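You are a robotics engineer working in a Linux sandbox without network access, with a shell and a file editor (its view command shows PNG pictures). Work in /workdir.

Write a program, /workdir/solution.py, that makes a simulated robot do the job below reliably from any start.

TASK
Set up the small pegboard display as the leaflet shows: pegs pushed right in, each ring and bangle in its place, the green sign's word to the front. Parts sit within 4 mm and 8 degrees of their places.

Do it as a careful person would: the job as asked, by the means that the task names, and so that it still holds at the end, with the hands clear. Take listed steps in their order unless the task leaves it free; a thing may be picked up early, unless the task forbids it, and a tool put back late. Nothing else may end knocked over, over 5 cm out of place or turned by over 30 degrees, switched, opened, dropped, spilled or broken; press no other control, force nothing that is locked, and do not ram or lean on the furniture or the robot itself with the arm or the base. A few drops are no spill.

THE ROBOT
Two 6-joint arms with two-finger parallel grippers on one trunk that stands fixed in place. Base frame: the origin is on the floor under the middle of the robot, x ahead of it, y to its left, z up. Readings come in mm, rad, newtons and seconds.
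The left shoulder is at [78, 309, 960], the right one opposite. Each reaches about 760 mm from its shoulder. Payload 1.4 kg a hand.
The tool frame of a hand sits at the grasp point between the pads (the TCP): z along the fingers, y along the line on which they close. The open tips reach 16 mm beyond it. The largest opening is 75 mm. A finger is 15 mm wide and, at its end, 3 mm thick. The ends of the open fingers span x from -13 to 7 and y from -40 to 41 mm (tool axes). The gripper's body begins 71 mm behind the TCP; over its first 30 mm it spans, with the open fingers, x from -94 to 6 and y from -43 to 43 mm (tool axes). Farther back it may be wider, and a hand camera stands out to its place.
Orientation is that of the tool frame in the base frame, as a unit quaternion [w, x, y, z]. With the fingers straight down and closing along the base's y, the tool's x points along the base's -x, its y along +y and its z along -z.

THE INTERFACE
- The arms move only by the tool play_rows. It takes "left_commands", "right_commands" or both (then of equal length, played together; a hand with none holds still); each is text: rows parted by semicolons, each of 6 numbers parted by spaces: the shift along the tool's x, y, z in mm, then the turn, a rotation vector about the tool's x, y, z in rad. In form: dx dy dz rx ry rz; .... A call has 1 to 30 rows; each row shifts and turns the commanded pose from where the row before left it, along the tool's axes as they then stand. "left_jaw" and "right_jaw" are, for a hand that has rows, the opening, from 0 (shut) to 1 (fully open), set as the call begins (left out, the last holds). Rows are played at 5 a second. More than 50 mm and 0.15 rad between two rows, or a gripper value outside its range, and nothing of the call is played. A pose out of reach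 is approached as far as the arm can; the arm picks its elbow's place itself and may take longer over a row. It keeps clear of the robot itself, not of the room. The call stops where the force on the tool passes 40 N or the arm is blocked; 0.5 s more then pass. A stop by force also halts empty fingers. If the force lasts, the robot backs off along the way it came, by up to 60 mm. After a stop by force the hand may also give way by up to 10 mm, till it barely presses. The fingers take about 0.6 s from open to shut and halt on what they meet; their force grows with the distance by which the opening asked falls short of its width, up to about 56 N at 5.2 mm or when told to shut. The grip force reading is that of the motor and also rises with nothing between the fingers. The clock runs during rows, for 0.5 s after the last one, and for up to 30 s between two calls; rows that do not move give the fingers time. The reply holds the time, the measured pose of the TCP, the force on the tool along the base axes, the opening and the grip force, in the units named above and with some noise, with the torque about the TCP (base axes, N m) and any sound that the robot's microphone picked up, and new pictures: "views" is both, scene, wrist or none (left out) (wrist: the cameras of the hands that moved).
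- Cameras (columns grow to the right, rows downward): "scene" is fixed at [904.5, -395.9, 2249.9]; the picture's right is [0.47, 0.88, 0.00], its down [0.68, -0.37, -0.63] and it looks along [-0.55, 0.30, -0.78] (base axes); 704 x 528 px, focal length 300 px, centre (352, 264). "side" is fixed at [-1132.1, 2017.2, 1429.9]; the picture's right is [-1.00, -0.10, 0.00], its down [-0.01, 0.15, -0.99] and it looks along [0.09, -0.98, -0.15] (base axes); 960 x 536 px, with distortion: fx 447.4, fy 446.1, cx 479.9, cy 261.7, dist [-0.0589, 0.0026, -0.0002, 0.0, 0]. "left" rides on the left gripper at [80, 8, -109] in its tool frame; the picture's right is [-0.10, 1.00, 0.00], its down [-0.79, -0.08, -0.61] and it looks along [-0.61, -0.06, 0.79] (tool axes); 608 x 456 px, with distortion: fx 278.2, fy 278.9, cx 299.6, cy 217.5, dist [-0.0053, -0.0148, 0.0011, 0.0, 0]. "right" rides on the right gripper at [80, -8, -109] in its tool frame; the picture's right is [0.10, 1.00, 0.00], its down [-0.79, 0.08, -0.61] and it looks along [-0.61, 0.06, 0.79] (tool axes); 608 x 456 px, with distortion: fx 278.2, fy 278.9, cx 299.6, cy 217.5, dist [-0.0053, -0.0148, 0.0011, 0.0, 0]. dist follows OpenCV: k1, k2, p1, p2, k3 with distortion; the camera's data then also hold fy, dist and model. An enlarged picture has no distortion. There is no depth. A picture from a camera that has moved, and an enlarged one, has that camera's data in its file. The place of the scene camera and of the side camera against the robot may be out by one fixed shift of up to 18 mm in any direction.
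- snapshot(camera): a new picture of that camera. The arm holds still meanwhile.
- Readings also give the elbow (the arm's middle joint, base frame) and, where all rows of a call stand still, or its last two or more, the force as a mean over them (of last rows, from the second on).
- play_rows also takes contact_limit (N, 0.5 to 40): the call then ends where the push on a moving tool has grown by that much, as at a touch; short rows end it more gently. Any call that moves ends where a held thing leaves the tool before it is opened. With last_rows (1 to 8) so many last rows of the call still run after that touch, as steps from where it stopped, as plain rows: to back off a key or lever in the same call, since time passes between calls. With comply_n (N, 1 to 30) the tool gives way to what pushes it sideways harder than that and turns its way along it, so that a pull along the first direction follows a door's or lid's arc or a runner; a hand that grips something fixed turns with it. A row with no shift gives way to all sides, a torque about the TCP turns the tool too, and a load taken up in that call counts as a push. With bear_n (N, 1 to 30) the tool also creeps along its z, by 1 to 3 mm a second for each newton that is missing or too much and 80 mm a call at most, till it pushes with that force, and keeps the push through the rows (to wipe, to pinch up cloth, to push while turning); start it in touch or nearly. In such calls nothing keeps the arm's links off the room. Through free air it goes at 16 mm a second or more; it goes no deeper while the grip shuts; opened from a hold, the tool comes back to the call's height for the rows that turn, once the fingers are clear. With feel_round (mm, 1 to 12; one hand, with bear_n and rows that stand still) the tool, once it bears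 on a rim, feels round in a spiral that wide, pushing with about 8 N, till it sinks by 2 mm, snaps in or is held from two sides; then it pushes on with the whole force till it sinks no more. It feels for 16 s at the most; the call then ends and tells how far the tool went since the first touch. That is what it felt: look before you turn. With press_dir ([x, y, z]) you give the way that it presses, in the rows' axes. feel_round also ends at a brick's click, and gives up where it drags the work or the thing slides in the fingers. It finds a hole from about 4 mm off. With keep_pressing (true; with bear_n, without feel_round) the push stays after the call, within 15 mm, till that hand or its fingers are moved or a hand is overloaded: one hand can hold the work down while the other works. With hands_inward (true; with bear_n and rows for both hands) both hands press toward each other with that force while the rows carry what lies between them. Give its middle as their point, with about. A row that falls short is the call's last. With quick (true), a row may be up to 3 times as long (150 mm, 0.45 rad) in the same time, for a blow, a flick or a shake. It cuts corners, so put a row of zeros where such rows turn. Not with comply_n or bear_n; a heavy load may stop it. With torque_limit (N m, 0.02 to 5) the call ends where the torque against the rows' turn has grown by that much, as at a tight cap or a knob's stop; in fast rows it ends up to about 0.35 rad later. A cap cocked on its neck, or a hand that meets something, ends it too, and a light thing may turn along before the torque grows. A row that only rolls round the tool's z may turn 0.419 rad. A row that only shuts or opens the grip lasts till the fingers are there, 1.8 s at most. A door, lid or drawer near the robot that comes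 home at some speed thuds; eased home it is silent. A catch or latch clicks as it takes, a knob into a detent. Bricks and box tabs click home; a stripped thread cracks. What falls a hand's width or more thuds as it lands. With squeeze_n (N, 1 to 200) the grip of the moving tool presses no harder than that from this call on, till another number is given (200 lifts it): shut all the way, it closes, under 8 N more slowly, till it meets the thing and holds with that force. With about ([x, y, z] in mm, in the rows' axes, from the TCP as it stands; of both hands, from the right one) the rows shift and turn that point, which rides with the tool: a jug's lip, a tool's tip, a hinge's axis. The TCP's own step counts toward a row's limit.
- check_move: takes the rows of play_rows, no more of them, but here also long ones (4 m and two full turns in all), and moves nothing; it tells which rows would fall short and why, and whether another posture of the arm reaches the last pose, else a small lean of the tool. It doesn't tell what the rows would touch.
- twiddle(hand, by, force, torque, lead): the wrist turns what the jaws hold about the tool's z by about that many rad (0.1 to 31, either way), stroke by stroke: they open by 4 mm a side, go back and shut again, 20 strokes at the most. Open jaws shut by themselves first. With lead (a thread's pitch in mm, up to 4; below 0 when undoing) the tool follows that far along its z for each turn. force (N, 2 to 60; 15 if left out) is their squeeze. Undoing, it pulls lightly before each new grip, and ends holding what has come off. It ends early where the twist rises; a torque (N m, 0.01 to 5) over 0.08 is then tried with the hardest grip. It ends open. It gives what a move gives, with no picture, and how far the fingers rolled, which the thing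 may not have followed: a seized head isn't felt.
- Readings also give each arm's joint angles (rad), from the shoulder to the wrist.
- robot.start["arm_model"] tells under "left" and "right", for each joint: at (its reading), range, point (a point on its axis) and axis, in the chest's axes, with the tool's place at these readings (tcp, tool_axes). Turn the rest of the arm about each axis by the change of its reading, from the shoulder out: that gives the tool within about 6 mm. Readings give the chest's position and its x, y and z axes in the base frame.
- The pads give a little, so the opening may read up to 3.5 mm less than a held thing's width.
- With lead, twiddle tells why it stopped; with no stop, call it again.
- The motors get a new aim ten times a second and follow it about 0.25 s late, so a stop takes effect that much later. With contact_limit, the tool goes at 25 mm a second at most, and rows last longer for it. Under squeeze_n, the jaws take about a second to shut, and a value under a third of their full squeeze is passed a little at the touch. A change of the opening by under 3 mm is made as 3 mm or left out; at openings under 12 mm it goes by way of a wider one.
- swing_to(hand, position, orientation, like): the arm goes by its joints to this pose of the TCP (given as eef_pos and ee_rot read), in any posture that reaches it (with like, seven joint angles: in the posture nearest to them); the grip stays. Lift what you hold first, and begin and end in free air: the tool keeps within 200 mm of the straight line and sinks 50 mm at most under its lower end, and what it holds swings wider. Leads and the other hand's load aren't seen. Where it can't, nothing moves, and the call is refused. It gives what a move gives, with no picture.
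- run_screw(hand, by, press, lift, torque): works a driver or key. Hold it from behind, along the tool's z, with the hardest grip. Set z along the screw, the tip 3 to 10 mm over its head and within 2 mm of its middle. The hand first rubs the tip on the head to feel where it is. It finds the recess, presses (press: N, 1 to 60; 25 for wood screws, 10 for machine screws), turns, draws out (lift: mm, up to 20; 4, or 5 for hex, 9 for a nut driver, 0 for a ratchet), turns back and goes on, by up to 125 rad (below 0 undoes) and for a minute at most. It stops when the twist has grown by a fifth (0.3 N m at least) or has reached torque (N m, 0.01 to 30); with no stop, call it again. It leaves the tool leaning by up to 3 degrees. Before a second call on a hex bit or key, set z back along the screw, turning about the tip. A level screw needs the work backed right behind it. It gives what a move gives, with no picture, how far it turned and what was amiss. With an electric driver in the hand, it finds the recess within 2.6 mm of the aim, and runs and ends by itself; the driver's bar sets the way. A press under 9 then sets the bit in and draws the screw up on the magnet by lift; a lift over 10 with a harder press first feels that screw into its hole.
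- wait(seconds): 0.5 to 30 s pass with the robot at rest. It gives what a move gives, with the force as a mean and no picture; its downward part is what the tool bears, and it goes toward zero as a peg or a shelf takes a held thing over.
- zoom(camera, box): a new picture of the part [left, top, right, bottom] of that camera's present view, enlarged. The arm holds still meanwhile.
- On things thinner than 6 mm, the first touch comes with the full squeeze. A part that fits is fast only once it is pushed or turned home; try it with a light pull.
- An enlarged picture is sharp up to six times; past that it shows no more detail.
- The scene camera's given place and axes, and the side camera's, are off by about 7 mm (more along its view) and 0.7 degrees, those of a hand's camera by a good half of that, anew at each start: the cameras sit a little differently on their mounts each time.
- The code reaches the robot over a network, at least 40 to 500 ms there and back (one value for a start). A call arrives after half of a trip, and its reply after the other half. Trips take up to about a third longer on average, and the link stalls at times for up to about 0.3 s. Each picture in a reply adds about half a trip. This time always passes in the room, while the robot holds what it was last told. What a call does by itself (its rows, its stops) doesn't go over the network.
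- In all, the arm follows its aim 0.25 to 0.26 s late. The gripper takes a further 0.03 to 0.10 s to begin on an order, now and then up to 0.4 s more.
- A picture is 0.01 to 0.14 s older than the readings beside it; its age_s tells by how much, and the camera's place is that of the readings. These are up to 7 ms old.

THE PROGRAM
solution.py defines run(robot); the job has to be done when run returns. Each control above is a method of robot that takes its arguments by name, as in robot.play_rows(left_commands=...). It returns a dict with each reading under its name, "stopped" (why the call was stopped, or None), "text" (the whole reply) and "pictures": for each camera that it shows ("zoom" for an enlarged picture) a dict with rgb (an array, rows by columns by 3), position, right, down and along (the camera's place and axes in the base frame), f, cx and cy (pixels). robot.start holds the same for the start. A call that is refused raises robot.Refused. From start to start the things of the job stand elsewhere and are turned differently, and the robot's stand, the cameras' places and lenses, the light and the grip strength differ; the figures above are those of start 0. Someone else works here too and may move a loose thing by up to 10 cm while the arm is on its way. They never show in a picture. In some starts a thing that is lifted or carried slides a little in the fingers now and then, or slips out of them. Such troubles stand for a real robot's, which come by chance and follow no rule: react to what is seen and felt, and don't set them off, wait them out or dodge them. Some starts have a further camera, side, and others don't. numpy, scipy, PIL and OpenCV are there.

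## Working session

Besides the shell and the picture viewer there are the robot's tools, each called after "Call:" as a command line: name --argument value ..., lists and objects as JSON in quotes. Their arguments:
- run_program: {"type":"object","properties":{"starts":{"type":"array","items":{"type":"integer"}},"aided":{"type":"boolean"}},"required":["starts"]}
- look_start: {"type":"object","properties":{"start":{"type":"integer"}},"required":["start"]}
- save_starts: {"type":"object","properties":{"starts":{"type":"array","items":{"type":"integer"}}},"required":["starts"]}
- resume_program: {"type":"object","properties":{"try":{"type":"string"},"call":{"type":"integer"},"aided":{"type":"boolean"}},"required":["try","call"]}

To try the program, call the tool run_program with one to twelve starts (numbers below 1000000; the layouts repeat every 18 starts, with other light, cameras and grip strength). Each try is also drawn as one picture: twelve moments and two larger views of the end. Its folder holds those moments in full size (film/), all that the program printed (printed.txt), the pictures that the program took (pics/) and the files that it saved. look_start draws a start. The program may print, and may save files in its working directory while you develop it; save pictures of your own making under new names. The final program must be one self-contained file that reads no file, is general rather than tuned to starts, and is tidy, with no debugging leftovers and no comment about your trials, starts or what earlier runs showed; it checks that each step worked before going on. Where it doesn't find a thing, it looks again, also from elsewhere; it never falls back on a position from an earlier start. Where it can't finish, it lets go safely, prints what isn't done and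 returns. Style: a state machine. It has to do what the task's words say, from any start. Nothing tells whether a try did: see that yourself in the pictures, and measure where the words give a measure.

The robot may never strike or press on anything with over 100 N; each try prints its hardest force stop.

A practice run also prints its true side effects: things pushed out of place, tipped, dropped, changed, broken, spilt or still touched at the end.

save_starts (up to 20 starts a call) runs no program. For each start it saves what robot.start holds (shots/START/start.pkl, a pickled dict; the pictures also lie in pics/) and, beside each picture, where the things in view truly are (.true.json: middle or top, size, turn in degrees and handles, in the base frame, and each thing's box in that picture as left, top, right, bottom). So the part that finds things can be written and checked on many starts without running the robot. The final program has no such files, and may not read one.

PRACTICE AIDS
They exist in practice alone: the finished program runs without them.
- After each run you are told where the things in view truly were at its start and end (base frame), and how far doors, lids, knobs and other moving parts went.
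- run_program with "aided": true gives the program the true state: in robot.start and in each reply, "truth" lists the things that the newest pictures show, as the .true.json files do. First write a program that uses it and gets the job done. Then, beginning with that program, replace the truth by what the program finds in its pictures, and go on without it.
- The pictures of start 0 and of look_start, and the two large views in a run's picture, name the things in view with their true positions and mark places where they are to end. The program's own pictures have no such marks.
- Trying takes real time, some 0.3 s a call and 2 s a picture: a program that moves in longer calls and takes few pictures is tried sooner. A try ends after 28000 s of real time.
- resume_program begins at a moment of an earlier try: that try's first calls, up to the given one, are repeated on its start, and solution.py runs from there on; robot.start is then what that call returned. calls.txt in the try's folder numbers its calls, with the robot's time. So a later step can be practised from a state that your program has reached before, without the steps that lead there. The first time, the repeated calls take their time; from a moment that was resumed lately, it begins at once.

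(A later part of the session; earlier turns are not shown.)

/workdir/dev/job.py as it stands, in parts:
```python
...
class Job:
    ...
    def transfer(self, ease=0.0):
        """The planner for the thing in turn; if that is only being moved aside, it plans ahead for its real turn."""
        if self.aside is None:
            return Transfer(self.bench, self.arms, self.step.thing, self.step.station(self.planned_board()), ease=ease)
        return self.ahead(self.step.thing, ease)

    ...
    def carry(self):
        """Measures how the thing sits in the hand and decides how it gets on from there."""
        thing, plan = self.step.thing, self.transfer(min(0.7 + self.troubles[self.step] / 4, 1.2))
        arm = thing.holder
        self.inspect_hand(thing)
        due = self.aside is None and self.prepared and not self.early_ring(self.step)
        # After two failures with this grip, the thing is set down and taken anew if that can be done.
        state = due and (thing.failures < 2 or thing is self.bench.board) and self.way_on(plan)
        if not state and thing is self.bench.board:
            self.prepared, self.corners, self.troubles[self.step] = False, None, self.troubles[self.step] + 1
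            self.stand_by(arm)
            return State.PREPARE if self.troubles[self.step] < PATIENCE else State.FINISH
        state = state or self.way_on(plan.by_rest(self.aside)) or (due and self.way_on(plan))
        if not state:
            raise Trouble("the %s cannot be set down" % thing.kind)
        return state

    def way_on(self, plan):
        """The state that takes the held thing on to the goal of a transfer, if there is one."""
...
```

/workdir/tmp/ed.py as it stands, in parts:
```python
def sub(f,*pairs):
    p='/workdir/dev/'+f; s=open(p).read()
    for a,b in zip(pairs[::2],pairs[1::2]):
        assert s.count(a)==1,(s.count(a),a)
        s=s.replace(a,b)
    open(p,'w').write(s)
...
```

```bash
cd /workdir/tmp; cat > e1.py <<'EOF'
from ed import *
sub('job.py',
'''(due and self.way_on(plan))
''','''(due and self.way_on(self.transfer(1.2)))
''')
EOF
python e1.py; rm -rf dev_082; cp -r ../dev dev_082; bash full.sh 'False'; cat ../dev/dbg.py | head -130; cat ev.py
```

```text
"development only: logs, marks and resumes"
import os; os.environ["OMP_NUM_THREADS"]=os.environ["OPENBLAS_NUM_THREADS"]="1"
import sys,os,time,pickle,traceback,json,glob; sys.path.insert(0,'/workdir/tmp')
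import core,see,find,plan,act,job
from job import *
from rec import Rec
cv2.setNumThreads(1)
G=type('G',(),dict(E=None,robot=None,job=None,t0=time.time(),pic=0,stop=None,fits=[]))
SAVE_SIGHTS=True
NAME={'foot':'display foot','board':'small pegboard','shelf':'ring shelf','peg':'display peg','cone':'ring cone','ring':'wide band ring','bangle':'resin bangle','sign':'header sign'}
def _lost(s,thing,text='the %s is not where it was'): Trouble.__init__(s,text%getattr(thing,'kind','?')); s.thing=thing
Lost.__init__=_lost
def P(*a):
    with open('log.txt','a') as f: print('[%d]'%G.robot.n,*a,file=f)
def truth_of(thing,T=None):
    T=thing.pose if T is None else T
    c=[t for t in (G.robot.truth or []) if t['name']==NAME[thing.family] and 'centre' in t]
    if not c or G.E is None: return None
    p=apply(G.E,T[:3,3]); t=min(c,key=lambda t:np.linalg.norm(p-t['centre']))
    return t,p-t['centre']
def align(bench):
    src=[];dst=[]; G.E=np.eye(4)
    f=truth_of(bench.foot)
    if f is None: G.E=None; return
    G.E=pose(p=-f[1])
    for it in range(3):
        src=[];dst=[]
        for th in bench.things:
            r=truth_of(th)
            if r is not None and np.linalg.norm(r[1])<(16,6,3)[it] and th.kind!='board': src.append(th.pose[:3,3]); dst.append(r[0]['centre'])
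        if len(src)<3: return
        src=np.array(src);dst=np.array(dst); a=src-src.mean(0); b=dst-dst.mean(0)
        R=turn('z',np.degrees(np.arctan2((a[:,0]*b[:,1]-a[:,1]*b[:,0]).sum(),(a[:,:2]*b[:,:2]).sum())))
        G.E=pose(p=dst.mean(0)*[1,1,0])@R@pose(p=-src.mean(0)*[1,1,0])
    P('aligned',len(src),np.abs(apply(G.E,src)-dst).max(0))
_fit=see.careful_fit
def fit_(*a,**k):
    f=_fit(*a,**k); G.fits=G.fits[-8:]+[(f,a[:8])]; return f
act.careful_fit=fit_
_sight=act.sight
def sight_(bench,thing,views,*a,**k):
    T0=thing.pose; G.fits=[]; ok=_sight(bench,thing,views,*a,**k); f,args=min(G.fits,key=lambda x:np.abs(x[0].pose-thing.pose).sum()); r=truth_of(thing,f.pose); v=views[-1]
    fr=thing.holder.pose if thing.holder else np.eye(4)
    d=fr[:3,:3].T@(f.pose[:3,3]-T0[:3,3]); w=np.degrees(fr[:3,:3].T@log(f.pose[:3,:3]@T0[:3,:3].T))
    P('  sight',thing.kind,'held' if thing.holder else '','' if ok else 'FAILED','sup %.2f/%.2f n %d'%(f.support,f.edges,f.seen),'d',d.round(1),w.round(1),'' if r is None else 'err %s'%r[1].round(1))
    if not hasattr(v,'im'): v.im=v.rgb[...,::-1].copy(); v.no=G.robot.n
    p,px,n,b=outline(args[0],f.pose,v,args[6] if len(args)>6 else ())
    for u in px: cv2.circle(v.im,(int(u[0]*8),int(u[1]*8)),8,(0,0,255) if thing.holder else (0,255,0),-1,cv2.LINE_AA,3)
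    cv2.imwrite('s%04d.jpg'%v.no,v.im)
    if SAVE_SIGHTS:
        import copy,types
        w=copy.copy(v); w.arm=types.SimpleNamespace(grey=v.arm.grey,name=v.arm.name); w.blurs={}; del w.im
        w.rgb=cv2.imencode('.png',v.rgb,[cv2.IMWRITE_PNG_COMPRESSION,1])[1]; w.open=cv2.imencode('.png',v.open)[1]
        os.makedirs('sights',exist_ok=True)
        pickle.dump(dict(view=w,kind=thing.kind,args=args[:3]+(None,)+args[4:],pose=f.pose,held=bool(thing.holder),truth=r and r[0],E=G.E),open('sights/%d_%s.pkl'%(v.no,thing.kind),'wb'))
    return ok
act.sight=job.sight=sight_
_sunk=act.sunk
def sunk_(peg,view,place):
    r=_sunk(peg,view,place); P('  sunk %.1f'%r,apply(inv(place),apply(peg.pose,(0,0,38.8)))-[0,0,21.5],'tilt',np.degrees(inv(place)[:2,:3]@peg.pose[:3,2]).round(1)); return r
act.sunk=sunk_
_settle=Arm.settle
def settle_(s,*a,**k):
    n=G.robot.n; r=_settle(s,*a,**k); P('  settle %.2f in %d'%(r,G.robot.n-n)); return r
Arm.settle=settle_
_take=Arm.take
def take_(s,r):
    x=[l for l in r['text'].split('\n') if l.strip() and not l.startswith(('clock','left_','right_','chest','head','truth')) and 'joints allow' not in l and 'stops so far' not in l]
    if r['stopped'] or x: P('  !',s.name,r['stopped'],' '.join(x)[:300])
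    return _take(s,r)
Arm.take=take_
_grip=Arm.grip
def grip_(s,gap,*a,**k):
    _grip(s,gap,*a,**k)
    if gap==0: P('  grip',s.name,s.gap)
Arm.grip=grip_
def ALL(t): return GRIPS[t.family]+RIGHTING.get(t.family,[])
def statics(j): return (j.bench.clutter+[a.postures for a in j.arms]) if j.bench else []
def mark(j,state):
    if j.bench is None: return
    st=statics(j)
    if not os.path.exists('static.pkl'): pickle.dump((st,G.robot.start),open('static.pkl','wb'))
    class Pk(pickle.Pickler):
        def persistent_id(s,o):
            if o is G.robot: return 'robot'
            for k,x in enumerate(st):
                if o is x: return k
    for a in j.arms: a.reply=None
    os.makedirs('marks',exist_ok=True)
    f='marks/%d.pkl'%G.robot.n
    if not os.path.exists(f): Pk(open(f,'wb')).dump((j,state,G.E))
def unmark(folder,call,robot=None):
    st,start=pickle.load(open(folder+'/static.pkl','rb'))
    class U(pickle.Unpickler):
        def persistent_load(s,o): return robot if o=='robot' else st[o]
    j,state,E=U(open('%s/marks/%d.pkl'%(folder,call),'rb')).load()
    same=lambda t,g:next((h for h in ALL(t) if g is not None and np.allclose(h.pose,g.pose) and h.places==g.places),g)
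    for t in j.bench.things: t.shape=KINDS[t.kind][0]; t.grip=same(t,t.grip); t.visited=getattr(t,'visited',[]); t.missed=getattr(t,'missed',[]); t.failures=getattr(t,'failures',0)
    if j.meeting and j.step and j.meeting[1]: j.meeting[1]=same(j.step.thing,j.meeting[1])
    j.visits=getattr(j,'visits',Counter()); j.untidy=getattr(j,'untidy',[])
    for s in j.steps: s.pushes=getattr(s,'pushes',0); s.early=getattr(s,'early',False); s.rests=getattr(s,'rests',0)
    return j,state,E,start
_enter=Job.enter
def enter_(j,state):
    mark(j,state); t=time.process_time()
    if G.stop and G.stop(j,state): return None
    P(state.name,j.step.thing.kind if j.step else '','%.0fs'%(time.time()-G.t0))
    n=_enter(j,state)
    if n is State.RECOVER: P('  TROUBLE',j.trouble,[f.name for f in traceback.extract_tb(j.trouble.__traceback__)][1:]); j.trouble.__traceback__=None
    if state is State.SURVEY and j.bench: align(j.bench); P('foot',spot_of(j.bench.foot.pose))
    th=j.step.thing if j.step else None
    if state is State.INSPECT: P('  inspect',' '.join('%s %.1f/%.0f'%(s.thing.kind,*s.misfit()) for s in j.steps if s.placed))
    if state is State.PICK and th.holder: P('  by',th.holder.name,ALL(th).index(th.grip))
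    if state is State.CHECK: P('  misfit %.1f mm %.1f deg'%j.step.misfit(),(inv(j.step.host.pose)@th.pose-j.step.local)[:3,3])
    if state is State.SLIDE: P('  foot',spot_of(j.bench.foot.pose),'goal',j.course[-1])
    return n
Job.enter=enter_
def begin(robot,stop=None):
    G.robot=Rec(robot); G.stop=stop; G.job=Job(G.robot)
    try: G.job.run()
    finally: G.robot.save()
def resume(robot,folder,call,stop=None,before=None):
    G.robot=Rec(robot); G.stop=stop
    G.job,state,G.E,G.robot.start=unmark('/workdir/runs/'+folder,call,G.robot); G.robot.n=call
    if before: state=before(G.job) or state
    try: G.job.run(state)
    finally: G.robot.save()
"true end offsets from pasted numbers: name | F x y z yaw | B x y z | parts: kind letter + x y z ..."
from tru import *
AB=dict(p='display peg',S='ring shelf',c='ring cone',r='wide band ring',b='resin bangle',G='header sign')
for line in sys.stdin:
    w=line.split()
    if not w: continue
    items=[];k=None;buf=[]
    for x in w[1:]:
        if x.isalpha(): k=x
        else:
            buf.append(float(x))
            if len(buf)==(4 if k=='F' else 3): items.append((k,np.array(buf))); buf=[]
    d=dict(items); R=turn('z',(d['F'][3]+180)%180-90)
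    # the yaw is rounded; refine it within half a degree from the y-symmetric parts
    def offs(B): 
        out=[]
        for k,p in items:
            if k in AB:
                e=apply(inv(B),p)-places()[AB[k]]; n=np.linalg.norm(e,axis=1).argmin(); out.append((k+str(n),e[n]))
        return out
    for name,B in (('foot',pose(p=d['F'][:3])@R@SEAT),('board',pose(p=d['B'])@R)):
        o=offs(B); o.sort(key=lambda x:-np.linalg.norm(x[1]))
        print(w[0],name,'B%s'%apply(inv(B),d['B']) if name=='foot' else '',' '.join('%s %.1f%s'%(k,np.linalg.norm(e),e) for k,e in o[:4]))
```

Call:
run_program --starts '[204,205,206,207,209,211,212,213,214,215,216,220]'

```text
start 204: the program ran to its end; ended at 2342 s after 1484 calls; force stops 0; side effects: none; picture: runs/082_start204/film.png
truly, at the start (base frame, mm): display foot middle [491.0, 55.0, 757.0], turned -81.0 degrees; small pegboard middle [424.0, 368.0, 865.0], turned 3.0 degrees; display peg middle [219.0, 183.0, 759.0], turned -83.0 degrees; display peg middle [224.0, 145.0, 759.0], turned -83.0 degrees; display peg middle [228.0, 109.0, 759.0], turned -83.0 degrees; display peg middle [232.0, 74.0, 759.0], turned -83.0 degrees; display peg middle [236.0, 38.0, 759.0], turned -83.0 degrees; display peg middle [240.0, 2.0, 759.0], turned -83.0 degrees; ring shelf middle [233.0, 263.0, 748.0], turned 5.0 degrees; ring cone middle [466.0, -158.0, 764.0], turned -76.0 degrees; wide band ring middle [359.0, -157.0, 744.0], turned -113.0 degrees; ring cone middle [543.0, -196.0, 764.0], turned -69.0 degrees; wide band ring middle [427.0, -241.0, 744.0], turned 135.0 degrees; resin bangle middle [333.0, -235.0, 748.0], turned -84.0 degrees; resin bangle middle [209.0, -103.0, 748.0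], turned -79.0 degrees; resin bangle middle [197.0, -209.0, 748.0], turned -94.0 degrees
truly, at the end (base frame, mm): display foot middle [491.0, 88.0, 757.0], turned -72.0 degrees; small pegboard middle [498.0, 89.0, 864.0], turned -72.0 degrees; display peg middle [441.0, 165.0, 809.0], turned -75.0 degrees; display peg middle [468.0, 80.0, 809.0], turned 90.0 degrees; display peg middle [496.0, -6.0, 855.0], turned 113.0 degrees; display peg middle [440.0, 166.0, 945.0], turned -89.0 degrees; display peg middle [467.0, 80.0, 945.0], turned 108.0 degrees; display peg middle [494.0, -5.0, 945.0], turned 105.0 degrees; ring shelf middle [452.0, 121.0, 817.0], turned -72.0 degrees; ring cone middle [440.0, 156.0, 846.0], turned -173.0 degrees; wide band ring middle [440.0, 156.0, 856.0], turned -60.0 degrees; ring cone middle [463.0, 86.0, 846.0], turned -40.0 degrees; wide band ring middle [462.0, 86.0, 856.0], turned -177.0 degrees; resin bangle middle [492.0, -9.0, 830.0], turned -70.0 degrees; resin bangle middle [435.0, 165.0, 920.0], turned 45.0 degrees; resin bangle middle [463.0, 77.0, 920.0], turned -80.0 degrees
pick: the cone is not where it was
pick: the teal is not where it was
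the pink is off by 2.8 mm and 3 degrees

start 205: the program ran to its end; ended at 2446 s after 1471 calls; force stops 0; side effects: none; picture: runs/082_start205/film.png
truly, at the start (base frame, mm): display foot middle [430.0, -25.0, 757.0], turned -90.0 degrees; small pegboard middle [458.0, 286.0, 865.0], turned 4.0 degrees; display peg middle [246.0, 86.0, 759.0], turned -93.0 degrees; display peg middle [244.0, 48.0, 759.0], turned -93.0 degrees; display peg middle [242.0, 12.0, 759.0], turned -93.0 degrees; display peg middle [240.0, -24.0, 759.0], turned -93.0 degrees; display peg middle [238.0, -60.0, 759.0], turned -93.0 degrees; display peg middle [236.0, -96.0, 759.0], turned -93.0 degrees; ring shelf middle [282.0, 156.0, 748.0], turned 180.0 degrees; ring cone middle [555.0, -271.0, 764.0], turned -88.0 degrees; wide band ring middle [396.0, -254.0, 744.0], turned -59.0 degrees; ring cone middle [527.0, 10.0, 764.0], turned 108.0 degrees; wide band ring middle [428.0, -355.0, 744.0], turned -54.0 degrees; resin bangle middle [309.0, -327.0, 748.0], turned -89.0 degrees; resin bangle middle [193.0, -197.0, 748.0], turned -100.0 degrees; resin bangle middle [183.0, -313.0, 748.0], turned -89.0 degrees
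truly, at the end (base frame, mm): display foot middle [497.0, -33.0, 757.0], turned -77.0 degrees; small pegboard middle [504.0, -32.0, 864.0], turned -77.0 degrees; display peg middle [474.0, -39.0, 809.0], turned 109.0 degrees; display peg middle [494.0, -126.0, 855.0], turned 104.0 degrees; display peg middle [452.0, 48.0, 945.0], turned 105.0 degrees; display peg middle [473.0, -39.0, 945.0], turned 105.0 degrees; display peg middle [493.0, -126.0, 945.0], turned 101.0 degrees; ring shelf middle [460.0, 4.0, 817.0], turned 103.0 degrees; ring cone middle [468.0, -32.0, 846.0], turned 143.0 degrees; wide band ring middle [451.0, 40.0, 856.0], turned 172.0 degrees; ring cone middle [451.0, 40.0, 846.0], turned -144.0 degrees; wide band ring middle [468.0, -32.0, 856.0], turned 12.0 degrees; resin bangle middle [491.0, -126.0, 830.0], turned -77.0 degrees; resin bangle middle [448.0, 46.0, 920.0], turned 102.0 degrees; resin bangle middle [471.0, -41.0, 920.0], turned -69.0 degrees; resin bangle middle [490.0, -126.0, 920.0], turned -81.0 degrees
pick: the shelf is not where it was

start 206: the program ran to its end; ended at 2334 s after 1417 calls; force stops 0; side effects: none; picture: runs/082_start206/film.png
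truly, at the start (base frame, mm): display foot middle [494.0, 85.0, 757.0], turned -93.0 degrees; small pegboard middle [354.0, 352.0, 865.0], turned -5.0 degrees; display peg middle [305.0, 160.0, 759.0], turned -72.0 degrees; display peg middle [317.0, 124.0, 759.0], turned -72.0 degrees; display peg middle [329.0, 90.0, 759.0], turned -72.0 degrees; display peg middle [340.0, 55.0, 759.0], turned -72.0 degrees; display peg middle [351.0, 21.0, 759.0], turned -72.0 degrees; display peg middle [363.0, -13.0, 759.0], turned -72.0 degrees; ring shelf middle [312.0, 242.0, 748.0], turned -12.0 degrees; ring cone middle [610.0, 55.0, 764.0], turned -52.0 degrees; wide band ring middle [570.0, -138.0, 744.0], turned -96.0 degrees; ring cone middle [594.0, -12.0, 764.0], turned -1.0 degrees; wide band ring middle [482.0, -111.0, 744.0], turned 74.0 degrees; resin bangle middle [360.0, -230.0, 748.0], turned -83.0 degrees; resin bangle middle [264.0, -113.0, 748.0], turned -82.0 degrees; resin bangle middle [243.0, -214.0, 748.0], turned -97.0 degrees
truly, at the end (base frame, mm): display foot middle [516.0, 94.0, 757.0], turned -60.0 degrees; small pegboard middle [521.0, 98.0, 864.0], turned -60.0 degrees; display peg middle [449.0, 160.0, 809.0], turned -65.0 degrees; display peg middle [495.0, 82.0, 809.0], turned 120.0 degrees; display peg middle [540.0, 4.0, 855.0], turned 121.0 degrees; display peg middle [448.0, 159.0, 945.0], turned -61.0 degrees; display peg middle [493.0, 82.0, 945.0], turned -60.0 degrees; display peg middle [538.0, 4.0, 945.0], turned 119.0 degrees; ring shelf middle [469.0, 119.0, 817.0], turned 120.0 degrees; ring cone middle [450.0, 152.0, 846.0], turned 21.0 degrees; wide band ring middle [487.0, 88.0, 856.0], turned 131.0 degrees; ring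 cone middle [487.0, 88.0, 846.0], turned -128.0 degrees; wide band ring middle [450.0, 151.0, 856.0], turned 86.0 degrees; resin bangle middle [537.0, 1.0, 830.0], turned -58.0 degrees; resin bangle middle [445.0, 156.0, 920.0], turned -56.0 degrees; resin bangle middle [490.0, 78.0, 920.0], turned 121.0 degrees
pick: the ring is not where it was

start 207: the program ran to its end; ended at 2202 s after 1416 calls; force stops 0; side effects: none; picture: runs/082_start207/film.png
truly, at the start (base frame, mm): display foot middle [536.0, -17.0, 757.0], turned -95.0 degrees; small pegboard middle [534.0, 299.0, 865.0], turned 5.0 degrees; display peg middle [328.0, 57.0, 759.0], turned -102.0 degrees; display peg middle [320.0, 20.0, 759.0], turned -102.0 degrees; display peg middle [312.0, -15.0, 759.0], turned -102.0 degrees; display peg middle [304.0, -50.0, 759.0], turned -102.0 degrees; display peg middle [297.0, -86.0, 759.0], turned -102.0 degrees; display peg middle [289.0, -121.0, 759.0], turned -102.0 degrees; ring shelf middle [344.0, 153.0, 748.0], turned -24.0 degrees; ring cone middle [404.0, -136.0, 764.0], turned 142.0 degrees; wide band ring middle [622.0, -236.0, 744.0], turned -66.0 degrees; ring cone middle [648.0, -124.0, 764.0], turned 108.0 degrees; wide band ring middle [494.0, -295.0, 744.0], turned -83.0 degrees; resin bangle middle [403.0, -330.0, 748.0], turned -89.0 degrees; resin bangle middle [296.0, -217.0, 748.0], turned 108.0 degrees; resin bangle middle [298.0, -339.0, 748.0], turned -94.0 degrees
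truly, at the end (base frame, mm): display foot middle [493.0, -30.0, 757.0], turned -80.0 degrees; small pegboard middle [500.0, -28.0, 864.0], turned -80.0 degrees; display peg middle [454.0, 55.0, 809.0], turned -98.0 degrees; display peg middle [469.0, -33.0, 809.0], turned 99.0 degrees; display peg middle [484.0, -122.0, 855.0], turned 101.0 degrees; display peg middle [453.0, 55.0, 945.0], turned 102.0 degrees; display peg middle [468.0, -35.0, 945.0], turned 104.0 degrees; display peg middle [483.0, -123.0, 944.0], turned 100.0 degrees; ring shelf middle [458.0, 10.0, 817.0], turned 100.0 degrees; ring cone middle [464.0, -26.0, 846.0], turned 165.0 degrees; ring cone middle [452.0, 47.0, 846.0], turned -90.0 degrees; resin bangle middle [481.0, -123.0, 830.0], turned -78.0 degrees; resin bangle middle [449.0, 53.0, 920.0], turned -80.0 degrees; resin bangle middle [464.0, -37.0, 920.0], turned 100.0 degrees; resin bangle middle [480.0, -123.0, 920.0], turned -76.0 degrees; header sign middle [498.0, -27.0, 990.0], turned -80.0 degrees

start 209: the program ran to its end; ended at 2149 s after 1321 calls; force stops 0; side effects: none; picture: runs/082_start209/film.png
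truly, at the start (base frame, mm): display foot middle [450.0, 3.0, 757.0], turned -82.0 degrees; small pegboard middle [411.0, 299.0, 865.0], turned -1.0 degrees; display peg middle [274.0, 115.0, 759.0], turned -80.0 degrees; display peg middle [281.0, 77.0, 759.0], turned -80.0 degrees; display peg middle [287.0, 42.0, 759.0], turned -80.0 degrees; display peg middle [293.0, 6.0, 759.0], turned -80.0 degrees; display peg middle [299.0, -29.0, 759.0], turned -80.0 degrees; display peg middle [305.0, -65.0, 759.0], turned -80.0 degrees; ring shelf middle [329.0, 209.0, 748.0], turned 176.0 degrees; ring cone middle [557.0, -225.0, 764.0], turned -105.0 degrees; wide band ring middle [506.0, -228.0, 744.0], turned -66.0 degrees; ring cone middle [440.0, -259.0, 764.0], turned -94.0 degrees; wide band ring middle [421.0, -189.0, 744.0], turned -80.0 degrees; resin bangle middle [321.0, -277.0, 748.0], turned -101.0 degrees; resin bangle middle [210.0, -152.0, 748.0], turned -103.0 degrees; resin bangle middle [209.0, -289.0, 748.0], turned -86.0 degrees
truly, at the end (base frame, mm): display foot middle [480.0, 17.0, 757.0], turned -76.0 degrees; small pegboard middle [487.0, 18.0, 864.0], turned -76.0 degrees; display peg middle [435.0, 98.0, 809.0], turned -75.0 degrees; display peg middle [457.0, 10.0, 809.0], turned -92.0 degrees; display peg middle [478.0, -76.0, 855.0], turned 107.0 degrees; display peg middle [434.0, 99.0, 945.0], turned 103.0 degrees; display peg middle [456.0, 11.0, 945.0], turned 105.0 degrees; display peg middle [477.0, -77.0, 945.0], turned 104.0 degrees; ring shelf middle [443.0, 53.0, 817.0], turned -76.0 degrees; ring cone middle [452.0, 18.0, 846.0], turned -71.0 degrees; resin bangle middle [473.0, -76.0, 830.0], turned -68.0 degrees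; resin bangle middle [430.0, 98.0, 920.0], turned 99.0 degrees; resin bangle middle [452.0, 12.0, 920.0], turned 100.0 degrees; resin bangle middle [474.0, -79.0, 920.0], turned -73.0 degrees; header sign middle [486.0, 19.0, 990.0], turned -76.0 degrees; round bead middle [310.0, 420.0, 753.0], turned -90.0 degrees

start 211: the program ran to its end; ended at 2837 s after 1500 calls; force stops 0; side effects: none; picture: runs/082_start211/film.png
truly, at the start (base frame, mm): display foot middle [545.0, 76.0, 757.0], turned -90.0 degrees; small pegboard middle [480.0, 362.0, 865.0], turned 0.0 degrees; display peg middle [341.0, 158.0, 759.0], turned -88.0 degrees; display peg middle [342.0, 120.0, 759.0], turned -88.0 degrees; display peg middle [343.0, 84.0, 759.0], turned -88.0 degrees; display peg middle [344.0, 48.0, 759.0], turned -88.0 degrees; display peg middle [345.0, 12.0, 759.0], turned -88.0 degrees; display peg middle [347.0, -24.0, 759.0], turned -88.0 degrees; ring shelf middle [388.0, 248.0, 748.0], turned 15.0 degrees; ring cone middle [648.0, 47.0, 764.0], turned -37.0 degrees; ring cone middle [643.0, -183.0, 764.0], turned -177.0 degrees; wide band ring middle [639.0, -243.0, 744.0], turned -92.0 degrees; resin bangle middle [466.0, -233.0, 748.0], turned -92.0 degrees; resin bangle middle [348.0, -147.0, 748.0], turned -90.0 degrees; resin bangle middle [344.0, -248.0, 748.0], turned -87.0 degrees; resin bangle middle [477.0, -131.0, 748.0], turned -84.0 degrees
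truly, at the end (base frame, mm): display foot middle [538.0, 101.0, 757.0], turned -60.0 degrees; small pegboard middle [544.0, 105.0, 864.0], turned -60.0 degrees; display peg middle [472.0, 168.0, 809.0], turned -61.0 degrees; display peg middle [517.0, 90.0, 809.0], turned 118.0 degrees; display peg middle [561.0, 12.0, 855.0], turned 114.0 degrees; display peg middle [471.0, 166.0, 944.0], turned -59.0 degrees; display peg middle [517.0, 88.0, 945.0], turned -58.0 degrees; display peg middle [561.0, 11.0, 945.0], turned 119.0 degrees; ring shelf middle [491.0, 128.0, 817.0], turned 120.0 degrees; ring cone middle [472.0, 160.0, 846.0], turned 28.0 degrees; ring cone middle [509.0, 97.0, 846.0], turned 63.0 degrees; resin bangle middle [557.0, 11.0, 830.0], turned -88.0 degrees; resin bangle middle [469.0, 163.0, 920.0], turned -61.0 degrees; resin bangle middle [514.0, 85.0, 920.0], turned 135.0 degrees; resin bangle middle [558.0, 7.0, 920.0], turned -59.0 degrees; header sign middle [543.0, 104.0, 990.0], turned -60.0 degrees
place: the cone has shifted in the hand
the orange is off by 2.7 mm and 2 degrees

start 212: the program ran to its end; ended at 2629 s after 1569 calls; force stops 0; side effects: none; picture: runs/082_start212/film.png
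truly, at the start (base frame, mm): display foot middle [528.0, 126.0, 757.0], turned -93.0 degrees; small pegboard middle [484.0, 414.0, 865.0], turned -18.0 degrees; display peg middle [346.0, 200.0, 759.0], turned -99.0 degrees; display peg middle [340.0, 162.0, 759.0], turned -98.0 degrees; display peg middle [335.0, 126.0, 759.0], turned -98.0 degrees; display peg middle [329.0, 91.0, 759.0], turned -99.0 degrees; display peg middle [324.0, 55.0, 759.0], turned -99.0 degrees; display peg middle [319.0, 19.0, 759.0], turned -99.0 degrees; ring shelf middle [318.0, 287.0, 748.0], turned 3.0 degrees; ring cone middle [406.0, 16.0, 764.0], turned -32.0 degrees; wide band ring middle [502.0, -98.0, 744.0], turned 166.0 degrees; ring cone middle [661.0, 150.0, 764.0], turned -120.0 degrees; wide band ring middle [595.0, -137.0, 744.0], turned -63.0 degrees; resin bangle middle [415.0, -190.0, 748.0], turned -90.0 degrees; resin bangle middle [312.0, -89.0, 748.0], turned -77.0 degrees; resin bangle middle [295.0, -198.0, 748.0], turned 105.0 degrees
truly, at the end (base frame, mm): display foot middle [555.0, 76.0, 757.0], turned -57.0 degrees; small pegboard middle [560.0, 80.0, 864.0], turned -57.0 degrees; display peg middle [486.0, 139.0, 809.0], turned 121.0 degrees; display peg middle [534.0, 63.0, 809.0], turned -62.0 degrees; display peg middle [582.0, -12.0, 855.0], turned -63.0 degrees; display peg middle [485.0, 137.0, 944.0], turned -57.0 degrees; display peg middle [533.0, 63.0, 945.0], turned -59.0 degrees; display peg middle [581.0, -12.0, 945.0], turned -55.0 degrees; ring shelf middle [508.0, 99.0, 817.0], turned -57.0 degrees; ring cone middle [527.0, 69.0, 846.0], turned 123.0 degrees; wide band ring middle [488.0, 128.0, 856.0], turned -5.0 degrees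; ring cone middle [489.0, 128.0, 846.0], turned 21.0 degrees; wide band ring middle [526.0, 69.0, 856.0], turned 111.0 degrees; resin bangle middle [579.0, -12.0, 830.0], turned -45.0 degrees; resin bangle middle [482.0, 136.0, 920.0], turned -53.0 degrees; resin bangle middle [530.0, 61.0, 920.0], turned -56.0 degrees
pick: the fingers of the left hand do not get to their place
the pink is off by 5.2 mm and 3 degrees
the pink is off by 4.1 mm and 5 degrees

start 213: the simulator could not run this start; take another

start 214: the program ran to its end; ended at 2756 s after 1720 calls; force stops 0; side effects: none; picture: runs/082_start214/film.png
truly, at the start (base frame, mm): display foot middle [652.0, 99.0, 757.0], turned -95.0 degrees; small pegboard middle [476.0, 404.0, 865.0], turned -8.0 degrees; display peg middle [431.0, 205.0, 759.0], turned -116.0 degrees; display peg middle [414.0, 171.0, 759.0], turned -116.0 degrees; display peg middle [398.0, 138.0, 759.0], turned -116.0 degrees; display peg middle [382.0, 106.0, 759.0], turned -116.0 degrees; display peg middle [366.0, 74.0, 759.0], turned -116.0 degrees; display peg middle [350.0, 42.0, 759.0], turned -116.0 degrees; ring shelf middle [455.0, 299.0, 748.0], turned 2.0 degrees; ring cone middle [538.0, 141.0, 764.0], turned 85.0 degrees; wide band ring middle [591.0, -129.0, 744.0], turned -6.0 degrees; ring cone middle [679.0, -101.0, 764.0], turned -72.0 degrees; wide band ring middle [617.0, -209.0, 744.0], turned -73.0 degrees; resin bangle middle [462.0, -171.0, 748.0], turned -90.0 degrees; resin bangle middle [356.0, -77.0, 748.0], turned -70.0 degrees; resin bangle middle [368.0, -195.0, 748.0], turned -97.0 degrees
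truly, at the end (base frame, mm): display foot middle [619.0, 125.0, 757.0], turned -60.0 degrees; small pegboard middle [625.0, 128.0, 864.0], turned -60.0 degrees; display peg middle [553.0, 189.0, 809.0], turned -64.0 degrees; display peg middle [599.0, 112.0, 809.0], turned 116.0 degrees; display peg middle [643.0, 35.0, 855.0], turned -60.0 degrees; display peg middle [552.0, 189.0, 944.0], turned -60.0 degrees; display peg middle [597.0, 112.0, 945.0], turned -62.0 degrees; display peg middle [643.0, 34.0, 945.0], turned 118.0 degrees; ring shelf middle [573.0, 149.0, 817.0], turned -60.0 degrees; ring cone middle [555.0, 181.0, 846.0], turned -138.0 degrees; wide band ring middle [554.0, 180.0, 856.0], turned -169.0 degrees; ring cone middle [591.0, 118.0, 846.0], turned 147.0 degrees; wide band ring middle [590.0, 118.0, 856.0], turned 118.0 degrees; resin bangle middle [640.0, 34.0, 830.0], turned -56.0 degrees; resin bangle middle [548.0, 188.0, 920.0], turned -63.0 degrees; resin bangle middle [595.0, 110.0, 920.0], turned -68.0 degrees
pick: the peg is not where it was
pick: the peg is not where it was
the shelf is off by 3.1 mm and 3 degrees
pick: the cone is not where it was
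the purple is off by 3.1 mm and 2 degrees
place: the sign does not straddle the board

start 215: the program ran to its end; ended at 2215 s after 1322 calls; force stops 0; side effects: none; picture: runs/082_start215/film.png
truly, at the start (base frame, mm): display foot middle [674.0, -109.0, 757.0], turned -72.0 degrees; small pegboard middle [643.0, 222.0, 865.0], turned -9.0 degrees; display peg middle [445.0, -5.0, 759.0], turned -105.0 degrees; display peg middle [436.0, -42.0, 759.0], turned -105.0 degrees; display peg middle [427.0, -77.0, 759.0], turned -105.0 degrees; display peg middle [418.0, -112.0, 759.0], turned -105.0 degrees; display peg middle [408.0, -147.0, 759.0], turned -105.0 degrees; display peg middle [399.0, -182.0, 759.0], turned -105.0 degrees; ring shelf middle [424.0, 141.0, 748.0], turned 9.0 degrees; ring cone middle [513.0, -134.0, 764.0], turned -80.0 degrees; wide band ring middle [654.0, -309.0, 744.0], turned -120.0 degrees; ring cone middle [744.0, -327.0, 764.0], turned 175.0 degrees; wide band ring middle [699.0, -384.0, 744.0], turned -150.0 degrees; resin bangle middle [522.0, -394.0, 748.0], turned -97.0 degrees; resin bangle middle [411.0, -272.0, 748.0], turned -71.0 degrees; resin bangle middle [402.0, -394.0, 748.0], turned -87.0 degrees
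truly, at the end (base frame, mm): display foot middle [557.0, 26.0, 757.0], turned -61.0 degrees; small pegboard middle [563.0, 30.0, 864.0], turned -61.0 degrees; display peg middle [536.0, 16.0, 809.0], turned 117.0 degrees; display peg middle [579.0, -63.0, 855.0], turned -46.0 degrees; display peg middle [491.0, 93.0, 945.0], turned 120.0 degrees; display peg middle [534.0, 15.0, 944.0], turned 120.0 degrees; display peg middle [578.0, -64.0, 945.0], turned -59.0 degrees; ring shelf middle [510.0, 53.0, 817.0], turned 119.0 degrees; wide band ring middle [493.0, 84.0, 856.0], turned -77.0 degrees; ring cone middle [528.0, 21.0, 846.0], turned 42.0 degrees; wide band ring middle [527.0, 21.0, 856.0], turned 46.0 degrees; resin bangle middle [577.0, -66.0, 830.0], turned 124.0 degrees; resin bangle middle [488.0, 93.0, 920.0], turned 85.0 degrees; resin bangle middle [532.0, 12.0, 920.0], turned -43.0 degrees; resin bangle middle [576.0, -67.0, 920.0], turned 110.0 degrees; header sign middle [561.0, 31.0, 990.0], turned -61.0 degrees

start 216: the program ran to its end; ended at 2399 s after 1607 calls; force stops 0; side effects: none; picture: runs/082_start216/film.png
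truly, at the start (base frame, mm): display foot middle [670.0, -21.0, 757.0], turned -86.0 degrees; small pegboard middle [653.0, 291.0, 865.0], turned -4.0 degrees; display peg middle [397.0, 30.0, 759.0], turned -82.0 degrees; display peg middle [403.0, -8.0, 759.0], turned -82.0 degrees; display peg middle [408.0, -43.0, 759.0], turned -82.0 degrees; display peg middle [413.0, -79.0, 759.0], turned -82.0 degrees; display peg middle [418.0, -115.0, 759.0], turned -82.0 degrees; display peg middle [423.0, -150.0, 759.0], turned -82.0 degrees; ring shelf middle [494.0, 96.0, 748.0], turned -1.0 degrees; ring cone middle [677.0, -272.0, 764.0], turned 8.0 degrees; wide band ring middle [546.0, -162.0, 744.0], turned -110.0 degrees; ring cone middle [530.0, -71.0, 764.0], turned 106.0 degrees; wide band ring middle [608.0, -240.0, 744.0], turned -110.0 degrees; resin bangle middle [495.0, -332.0, 748.0], turned -93.0 degrees; resin bangle middle [410.0, -230.0, 748.0], turned -90.0 degrees; resin bangle middle [391.0, -342.0, 748.0], turned -113.0 degrees
truly, at the end (base frame, mm): display foot middle [545.0, 114.0, 757.0], turned -55.0 degrees; small pegboard middle [550.0, 118.0, 864.0], turned -55.0 degrees; display peg middle [473.0, 174.0, 809.0], turned 124.0 degrees; display peg middle [576.0, 27.0, 855.0], turned -42.0 degrees; display peg middle [471.0, 174.0, 945.0], turned 123.0 degrees; display peg middle [523.0, 100.0, 945.0], turned 123.0 degrees; display peg middle [576.0, 26.0, 945.0], turned 126.0 degrees; ring shelf middle [496.0, 135.0, 818.0], turned -55.0 degrees; ring cone middle [517.0, 106.0, 846.0], turned -148.0 degrees; wide band ring middle [474.0, 165.0, 856.0], turned 91.0 degrees; ring cone middle [475.0, 166.0, 846.0], turned 116.0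 degrees; wide band ring middle [517.0, 105.0, 856.0], turned 100.0 degrees; resin bangle middle [573.0, 25.0, 830.0], turned 111.0 degrees; resin bangle middle [466.0, 173.0, 920.0], turned 109.0 degrees; resin bangle middle [520.0, 99.0, 920.0], turned -120.0 degrees; resin bangle middle [574.0, 23.0, 920.0], turned -55.0 degrees
the orange is off by 3.0 mm and 3 degrees

start 220: the program ran to its end; ended at 2245 s after 1459 calls; force stops 0; side effects: none; picture: runs/082_start220/film.png
truly, at the start (base frame, mm): display foot middle [600.0, -35.0, 757.0], turned -83.0 degrees; small pegboard middle [452.0, 271.0, 865.0], turned -11.0 degrees; display peg middle [377.0, 47.0, 759.0], turned -88.0 degrees; display peg middle [378.0, 9.0, 759.0], turned -88.0 degrees; display peg middle [380.0, -27.0, 759.0], turned -88.0 degrees; display peg middle [381.0, -63.0, 759.0], turned -88.0 degrees; display peg middle [382.0, -99.0, 759.0], turned -88.0 degrees; display peg middle [383.0, -135.0, 759.0], turned -88.0 degrees; ring shelf middle [418.0, 152.0, 748.0], turned 6.0 degrees; ring cone middle [481.0, -88.0, 764.0], turned -9.0 degrees; wide band ring middle [645.0, -292.0, 744.0], turned 11.0 degrees; ring cone middle [695.0, -365.0, 764.0], turned -174.0 degrees; wide band ring middle [594.0, -298.0, 744.0], turned -60.0 degrees; resin bangle middle [472.0, -347.0, 748.0], turned -92.0 degrees; resin bangle middle [354.0, -234.0, 748.0], turned 103.0 degrees; resin bangle middle [360.0, -340.0, 748.0], turned -90.0 degrees
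truly, at the end (base frame, mm): display foot middle [515.0, 49.0, 757.0], turned -68.0 degrees; small pegboard middle [521.0, 52.0, 864.0], turned -68.0 degrees; display peg middle [459.0, 124.0, 809.0], turned 127.0 degrees; display peg middle [493.0, 40.0, 810.0], turned 111.0 degrees; display peg middle [526.0, -43.0, 855.0], turned -53.0 degrees; display peg middle [458.0, 122.0, 945.0], turned 100.0 degrees; display peg middle [491.0, 41.0, 945.0], turned 109.0 degrees; display peg middle [524.0, -44.0, 944.0], turned 110.0 degrees; ring shelf middle [472.0, 80.0, 818.0], turned -67.0 degrees; ring cone middle [458.0, 114.0, 848.0], turned 16.0 degrees; wide band ring middle [456.0, 113.0, 858.0], turned 58.0 degrees; ring cone middle [486.0, 49.0, 846.0], turned -123.0 degrees; wide band ring middle [485.0, 49.0, 856.0], turned -37.0 degrees; resin bangle middle [522.0, -46.0, 830.0], turned 115.0 degrees; resin bangle middle [456.0, 120.0, 920.0], turned 105.0 degrees; resin bangle middle [487.0, 41.0, 920.0], turned 120.0 degrees
place: the ring does not come down to its place
```

```bash
cd /workdir/tmp; ls ../runs/082_start204 | grep -v '^s0\|^s1' ; cat > t082.txt <<'EOF'
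204 F 491 88 757 -72 B 498 89 864 p 441 165 809 468 80 809 496 -6 855 440 166 945 467 80 945 494 -5 945 S 452 121 817 c 440 156 846 463 86 846 r 440 156 856 462 86 856 b 492 -9 830 435 165 920 463 77 920
205 F 497 -33 757 -77 B 504 -32 864 p 474 -39 809 494 -126 855 452 48 945 473 -39 945 493 -126 945 S 460 4 817 c 468 -32 846 451 40 846 r 451 40 856 468 -32 856 b 491 -126 830 448 46 920 471 -41 920 490 -126 920
206 F 516 94 757 -60 B 521 98 864 p 449 160 809 495 82 809 540 4 855 448 159 945 493 82 945 538 4 945 S 469 119 817 c 450 152 846 487 88 846 r 487 88 856 450 151 856 b 537 1 830 445 156 920 490 78 920
207 F 493 -30 757 -80 B 500 -28 864 p 454 55 809 469 -33 809 484 -122 855 453 55 945 468 -35 945 483 -123 944 S 458 10 817 c 464 -26 846 452 47 846 b 481 -123 830 449 53 920 464 -37 920 480 -123 920 G 498 -27 990
209 F 480 17 757 -76 B 487 18 864 p 435 98 809 457 10 809 478 -76 855 434 99 945 456 11 945 477 -77 945 S 443 53 817 c 452 18 846 b 473 -76 830 430 98 920 452 12 920 474 -79 920 G 486 19 990
211 F 538 101 757 -60 B 544 105 864 p 472 168 809 517 90 809 561 12 855 471 166 944 517 88 945 561 11 945 S 491 128 817 c 472 160 846 509 97 846 b 557 11 830 469 163 920 514 85 920 558 7 920 G 543 104 990
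212 F 555 76 757 -57 B 560 80 864 p 486 139 809 534 63 809 582 -12 855 485 137 944 533 63 945 581 -12 945 S 508 99 817 c 527 69 846 489 128 846 r 488 128 856 526 69 856 b 579 -12 830 482 136 920 530 61 920
214 F 619 125 757 -60 B 625 128 864 p 553 189 809 599 112 809 643 35 855 552 189 944 597 112 945 643 34 945 S 573 149 817 c 555 181 846 591 118 846 r 554 180 856 590 118 856 b 640 34 830 548 188 920 595 110 920
215 F 557 26 757 -61 B 563 30 864 p 536 16 809 579 -63 855 491 93 945 534 15 944 578 -64 945 S 510 53 817 c 528 21 846 r 493 84 856 527 21 856 b 577 -66 830 488 93 920 532 12 920 576 -67 920 G 561 31 990
216 F 545 114 757 -55 B 550 118 864 p 473 174 809 576 27 855 471 174 945 523 100 945 576 26 945 S 496 135 818 c 517 106 846 475 166 846 r 474 165 856 517 105 856 b 573 25 830 466 173 920 520 99 920 574 23 920
220 F 515 49 757 -68 B 521 52 864 p 459 124 809 493 40 810 526 -43 855 458 122 945 491 41 945 524 -44 944 S 472 80 818 c 458 114 848 486 49 846 r 456 113 858 485 49 856 b 522 -46 830 456 120 920 487 41 920
EOF
python ev.py < t082.txt; for s in 204 205 206 207 209 211 212 214 215 216 220; do echo $s $(grep inspect ../runs/082_start$s/log.txt | tail -1 | cut -c1-300); done
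```

```text
calls.txt
film
film.png
log.pkl
log.txt
marks
pics
printed.txt
sights
solution.py
static.pkl
204 foot B[-1.3 -1.2  0.5] p5 3.8[-3.6  0.6 -1. ] b1 3.5[-2.8 -1.8 -1. ] b3 3.3[-1.8 -2.6 -1. ] p4 3.2[-3.  -0.2 -1. ]
204 board  S0 3.4[ 1.6 -0.4 -3. ] p5 3.3[-2.4  1.8 -1.5] c1 3.0[ 1.3 -1.  -2.5] c0 2.8[ 1.   0.6 -2.5]
205 foot B[-1.2 -0.6  0.5] p3 3.6[-3.4 -1.  -1. ] b0 3.5[-2.7 -2.  -1. ] p5 2.8[-2.6  0.3 -1. ] p4 2.7[-2.5 -0.4 -1. ]
205 board  S0 3.1[ 0.7 -0.  -3. ] c0 2.7[ 0.1  1.1 -2.5] r0 2.7[ 0.1  1.1 -2.5] c1 2.7[ 0.4 -0.9 -2.5]
206 foot B[-1.9  1.   0.5] p3 4.3[-4.1  0.3 -1. ] p5 4.0[-3.7  1.1 -1. ] p4 4.0[-3.7  1.1 -1. ] b1 3.5[-3.3 -0.9 -1. ]
206 board  S0 3.3[ 1.  -0.8 -3. ] c0 3.0[ 1.   1.3 -2.5] c1 2.8[ 1.1 -0.7 -2.5] r1 2.8[ 1.1 -0.7 -2.5]
207 foot B[-1.   0.8  0.5] p5 4.3[-3.7  0.1 -2. ] G0 3.6[-2.8  2.1  0.7] p4 3.4[-3.2 -0.6 -1. ] b1 3.3[-2.5 -1.9 -1. ]
207 board  p5 3.8[-2.7 -0.6 -2.5] b1 3.4[-1.5 -2.6 -1.5] S0 3.1[ 0.7 -0.3 -3. ] c0 3.0[ 1.3  1.2 -2.5]
209 foot B[-1.2 -0.7  0.5] p5 3.6[-3.4 -0.5 -1. ] p1 2.9[-1.8 -1.2 -2. ] p3 2.8[-2.5  0.7 -1. ] p0 2.8[-1.8 -0.5 -2. ]
209 board  S0 3.3[ 1.3 -0.4 -3. ] b1 3.0[ 0.1  2.6 -1.5] c1 3.0[ 1.5 -0.5 -2.5] b3 2.8[-0.8  2.2 -1.5]
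211 foot B[-1.1  0.5  0.5] p3 3.8[-3.3 -0.2 -2. ] c0 3.7[-0.4  3.1 -2. ] S0 3.1[ 0.   1.9 -2.5] p5 3.1[-2.8  0.6 -1. ]
211 board  c0 3.7[ 0.6  2.6 -2.5] S0 3.5[ 1.1  1.4 -3. ] p3 3.4[-2.2 -0.7 -2.5] c1 3.2[ 1.2  1.6 -2.5]
212 foot B[-1.9  0.6  0.5] p5 4.5[-3.9  2.  -1. ] p3 3.9[-3.2 -0.7 -2. ] p4 3.6[-3.3  1.1 -1. ] p2 3.5[-3.   1.5 -1. ]
212 board  c0 3.9[ 2.1 -2.1 -2.5] S0 3.8[ 2.2 -0.7 -3. ] b3 3.2[ 1.3  2.5 -1.5] r0 3.2[ 1.3 -1.5 -2.5]
214 foot B[-1.6 -0.4  0.5] p3 4.4[-3.8 -1.1 -2. ] p0 3.9[-2.9 -1.6 -2. ] p4 3.5[-3.3 -0.3 -1. ] b0 2.9[-2.7  0.1 -1. ]
214 board  p3 3.4[-2.2 -0.7 -2.5] S0 3.3[ 1.  -0.8 -3. ] p0 3.1[-1.4 -1.2 -2.5] c0 2.9[ 1.4 -0.1 -2.5]
215 foot B[-1.1  0.6  0.5] p4 4.1[-3.2  1.5 -2. ] G0 3.4[-2.3  2.4  0.7] p5 3.4[-3.   1.1 -1. ] p3 3.2[-3.   0.6 -1. ]
215 board  p4 3.4[-2.1  0.9 -2.5] S0 3.1[ 0.3  0.8 -3. ] p1 2.6[ 0.1  0.8 -2.5] r1 2.6[-0.3  0.6 -2.5]
216 foot B[-1.9  0.4  0.5] b0 5.2[-3.6  3.6 -1. ] p3 4.4[-4.   1.6 -1. ] p4 4.1[-3.8  1.2 -1. ] p0 3.1[-2.3  0.4 -2. ]
216 board  b0 4.0[-1.8  3.2 -1.5] c0 3.3[ 1.6  1.3 -2.5] c1 3.0[ 1.6  0.1 -2.5] p3 2.8[-2.1  1.2 -1.5]
220 foot B[-1.6  0.5  0.5] p5 4.7[-4.2  0.4 -2. ] b1 3.7[-1.7  3.1 -1. ] p3 3.5[-3.3 -1.  -1. ] p4 3.5[-3.   1.6 -1. ]
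220 board  p5 3.7[-2.7 -0.1 -2.5] c1 3.4[ 1.9  1.3 -2.5] r1 3.2[ 1.   1.7 -2.5] b0 3.1[ 0.7 -2.6 -1.5]
204 [1482] inspect board 1.5/1 peg 1.6/4 peg 1.8/4 peg 1.4/3 peg 1.4/4 peg 1.4/3 peg 1.4/3 shelf 2.1/3 cone 2.5/0 cone 1.7/1 ring 0.4/0 ring 0.4/1 orange 2.4/2 teal 2.2/2 pink 3.1/2 purple 2.2/2 sign 1.6/0
205 [1466] inspect board 1.4/1 peg 1.8/4 peg 1.5/3 peg 1.3/3 peg 1.0/3 peg 1.3/3 peg 4.0/4 shelf 3.0/3 cone 1.2/1 cone 2.0/1 ring 0.2/1 ring 0.3/2 orange 1.7/3 teal 3.3/3 pink 2.6/3 purple 2.5/2 sign 1.1/1
206 [1415] inspect board 2.1/1 peg 1.8/4 peg 1.8/3 peg 1.3/3 peg 1.3/2 peg 1.0/2 peg 1.0/3 shelf 2.8/3 cone 2.3/1 cone 1.9/1 ring 0.2/0 ring 0.4/1 orange 1.4/2 teal 1.5/2 pink 1.6/3 purple 2.2/2 sign 1.3/0
207 [1414] inspect board 1.5/1 peg 2.0/4 peg 2.0/3 peg 1.8/3 peg 1.4/2 peg 1.9/3 peg 1.3/3 shelf 2.0/3 cone 2.3/1 cone 2.1/1 ring 0.5/1 ring 0.2/2 orange 2.0/2 teal 2.3/2 pink 0.9/2 purple 1.0/3 sign 1.0/0
209 [1319] inspect board 1.1/0 peg 1.8/3 peg 1.5/4 peg 1.2/3 peg 1.8/3 peg 1.0/3 peg 0.9/2 shelf 2.9/4 cone 2.5/1 cone 2.2/1 ring 0.5/1 ring 0.2/0 orange 2.0/2 teal 3.0/2 pink 1.2/1 purple 3.0/2 sign 2.3/0
211 [1498] inspect board 1.7/1 peg 1.7/4 peg 1.7/4 peg 1.4/3 peg 1.1/3 peg 1.3/3 peg 1.0/2 shelf 3.0/3 cone 2.2/1 cone 1.7/1 ring 0.4/2 ring 0.2/0 orange 2.1/5 teal 2.1/2 pink 2.1/2 purple 2.8/2 sign 1.1/0
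212 [1560] inspect board 1.6/1 peg 1.7/4 peg 1.7/4 peg 1.1/3 peg 1.4/3 peg 1.0/3 peg 1.7/4 shelf 3.0/3 cone 1.9/0 cone 1.4/1 ring 0.4/2 ring 0.1/1 orange 2.4/2 teal 1.8/2 pink 4.2/2 purple 3.3/2 sign 2.1/1
214 [1712] inspect board 1.2/1 peg 1.9/4 peg 1.9/4 peg 1.7/3 peg 0.8/3 peg 0.9/3 peg 1.4/2 shelf 3.6/3 cone 2.4/0 cone 1.8/0 ring 0.2/1 ring 0.2/1 orange 1.9/1 teal 3.3/1 pink 3.5/1 purple 2.4/2 sign 2.2/1
215 [1320] inspect board 1.4/1 peg 1.6/3 peg 1.7/3 peg 1.1/3 peg 0.9/3 peg 1.5/3 peg 1.4/2 shelf 2.2/3 cone 2.1/1 cone 1.2/1 ring 0.2/2 ring 0.3/4 orange 2.1/2 teal 1.8/3 pink 2.6/2 purple 2.7/2 sign 1.5/0
216 [1605] inspect board 1.9/1 peg 1.4/3 peg 1.3/2 peg 1.2/3 peg 1.6/3 peg 1.5/3 peg 1.5/3 shelf 2.2/2 cone 2.3/0 cone 1.3/0 ring 0.4/0 ring 0.3/1 orange 2.3/1 teal 1.4/2 pink 2.6/3 purple 1.4/2 sign 1.3/0
220 [1457] inspect board 1.0/1 peg 1.9/4 peg 1.5/3 peg 1.4/2 peg 1.5/3 peg 1.2/3 peg 1.7/3 shelf 2.6/3 cone 3.2/8 cone 2.4/1 ring 0.2/1 ring 0.1/1 orange 2.8/3 teal 3.0/2 pink 1.4/2 purple 2.4/3 sign 1.5/1
```

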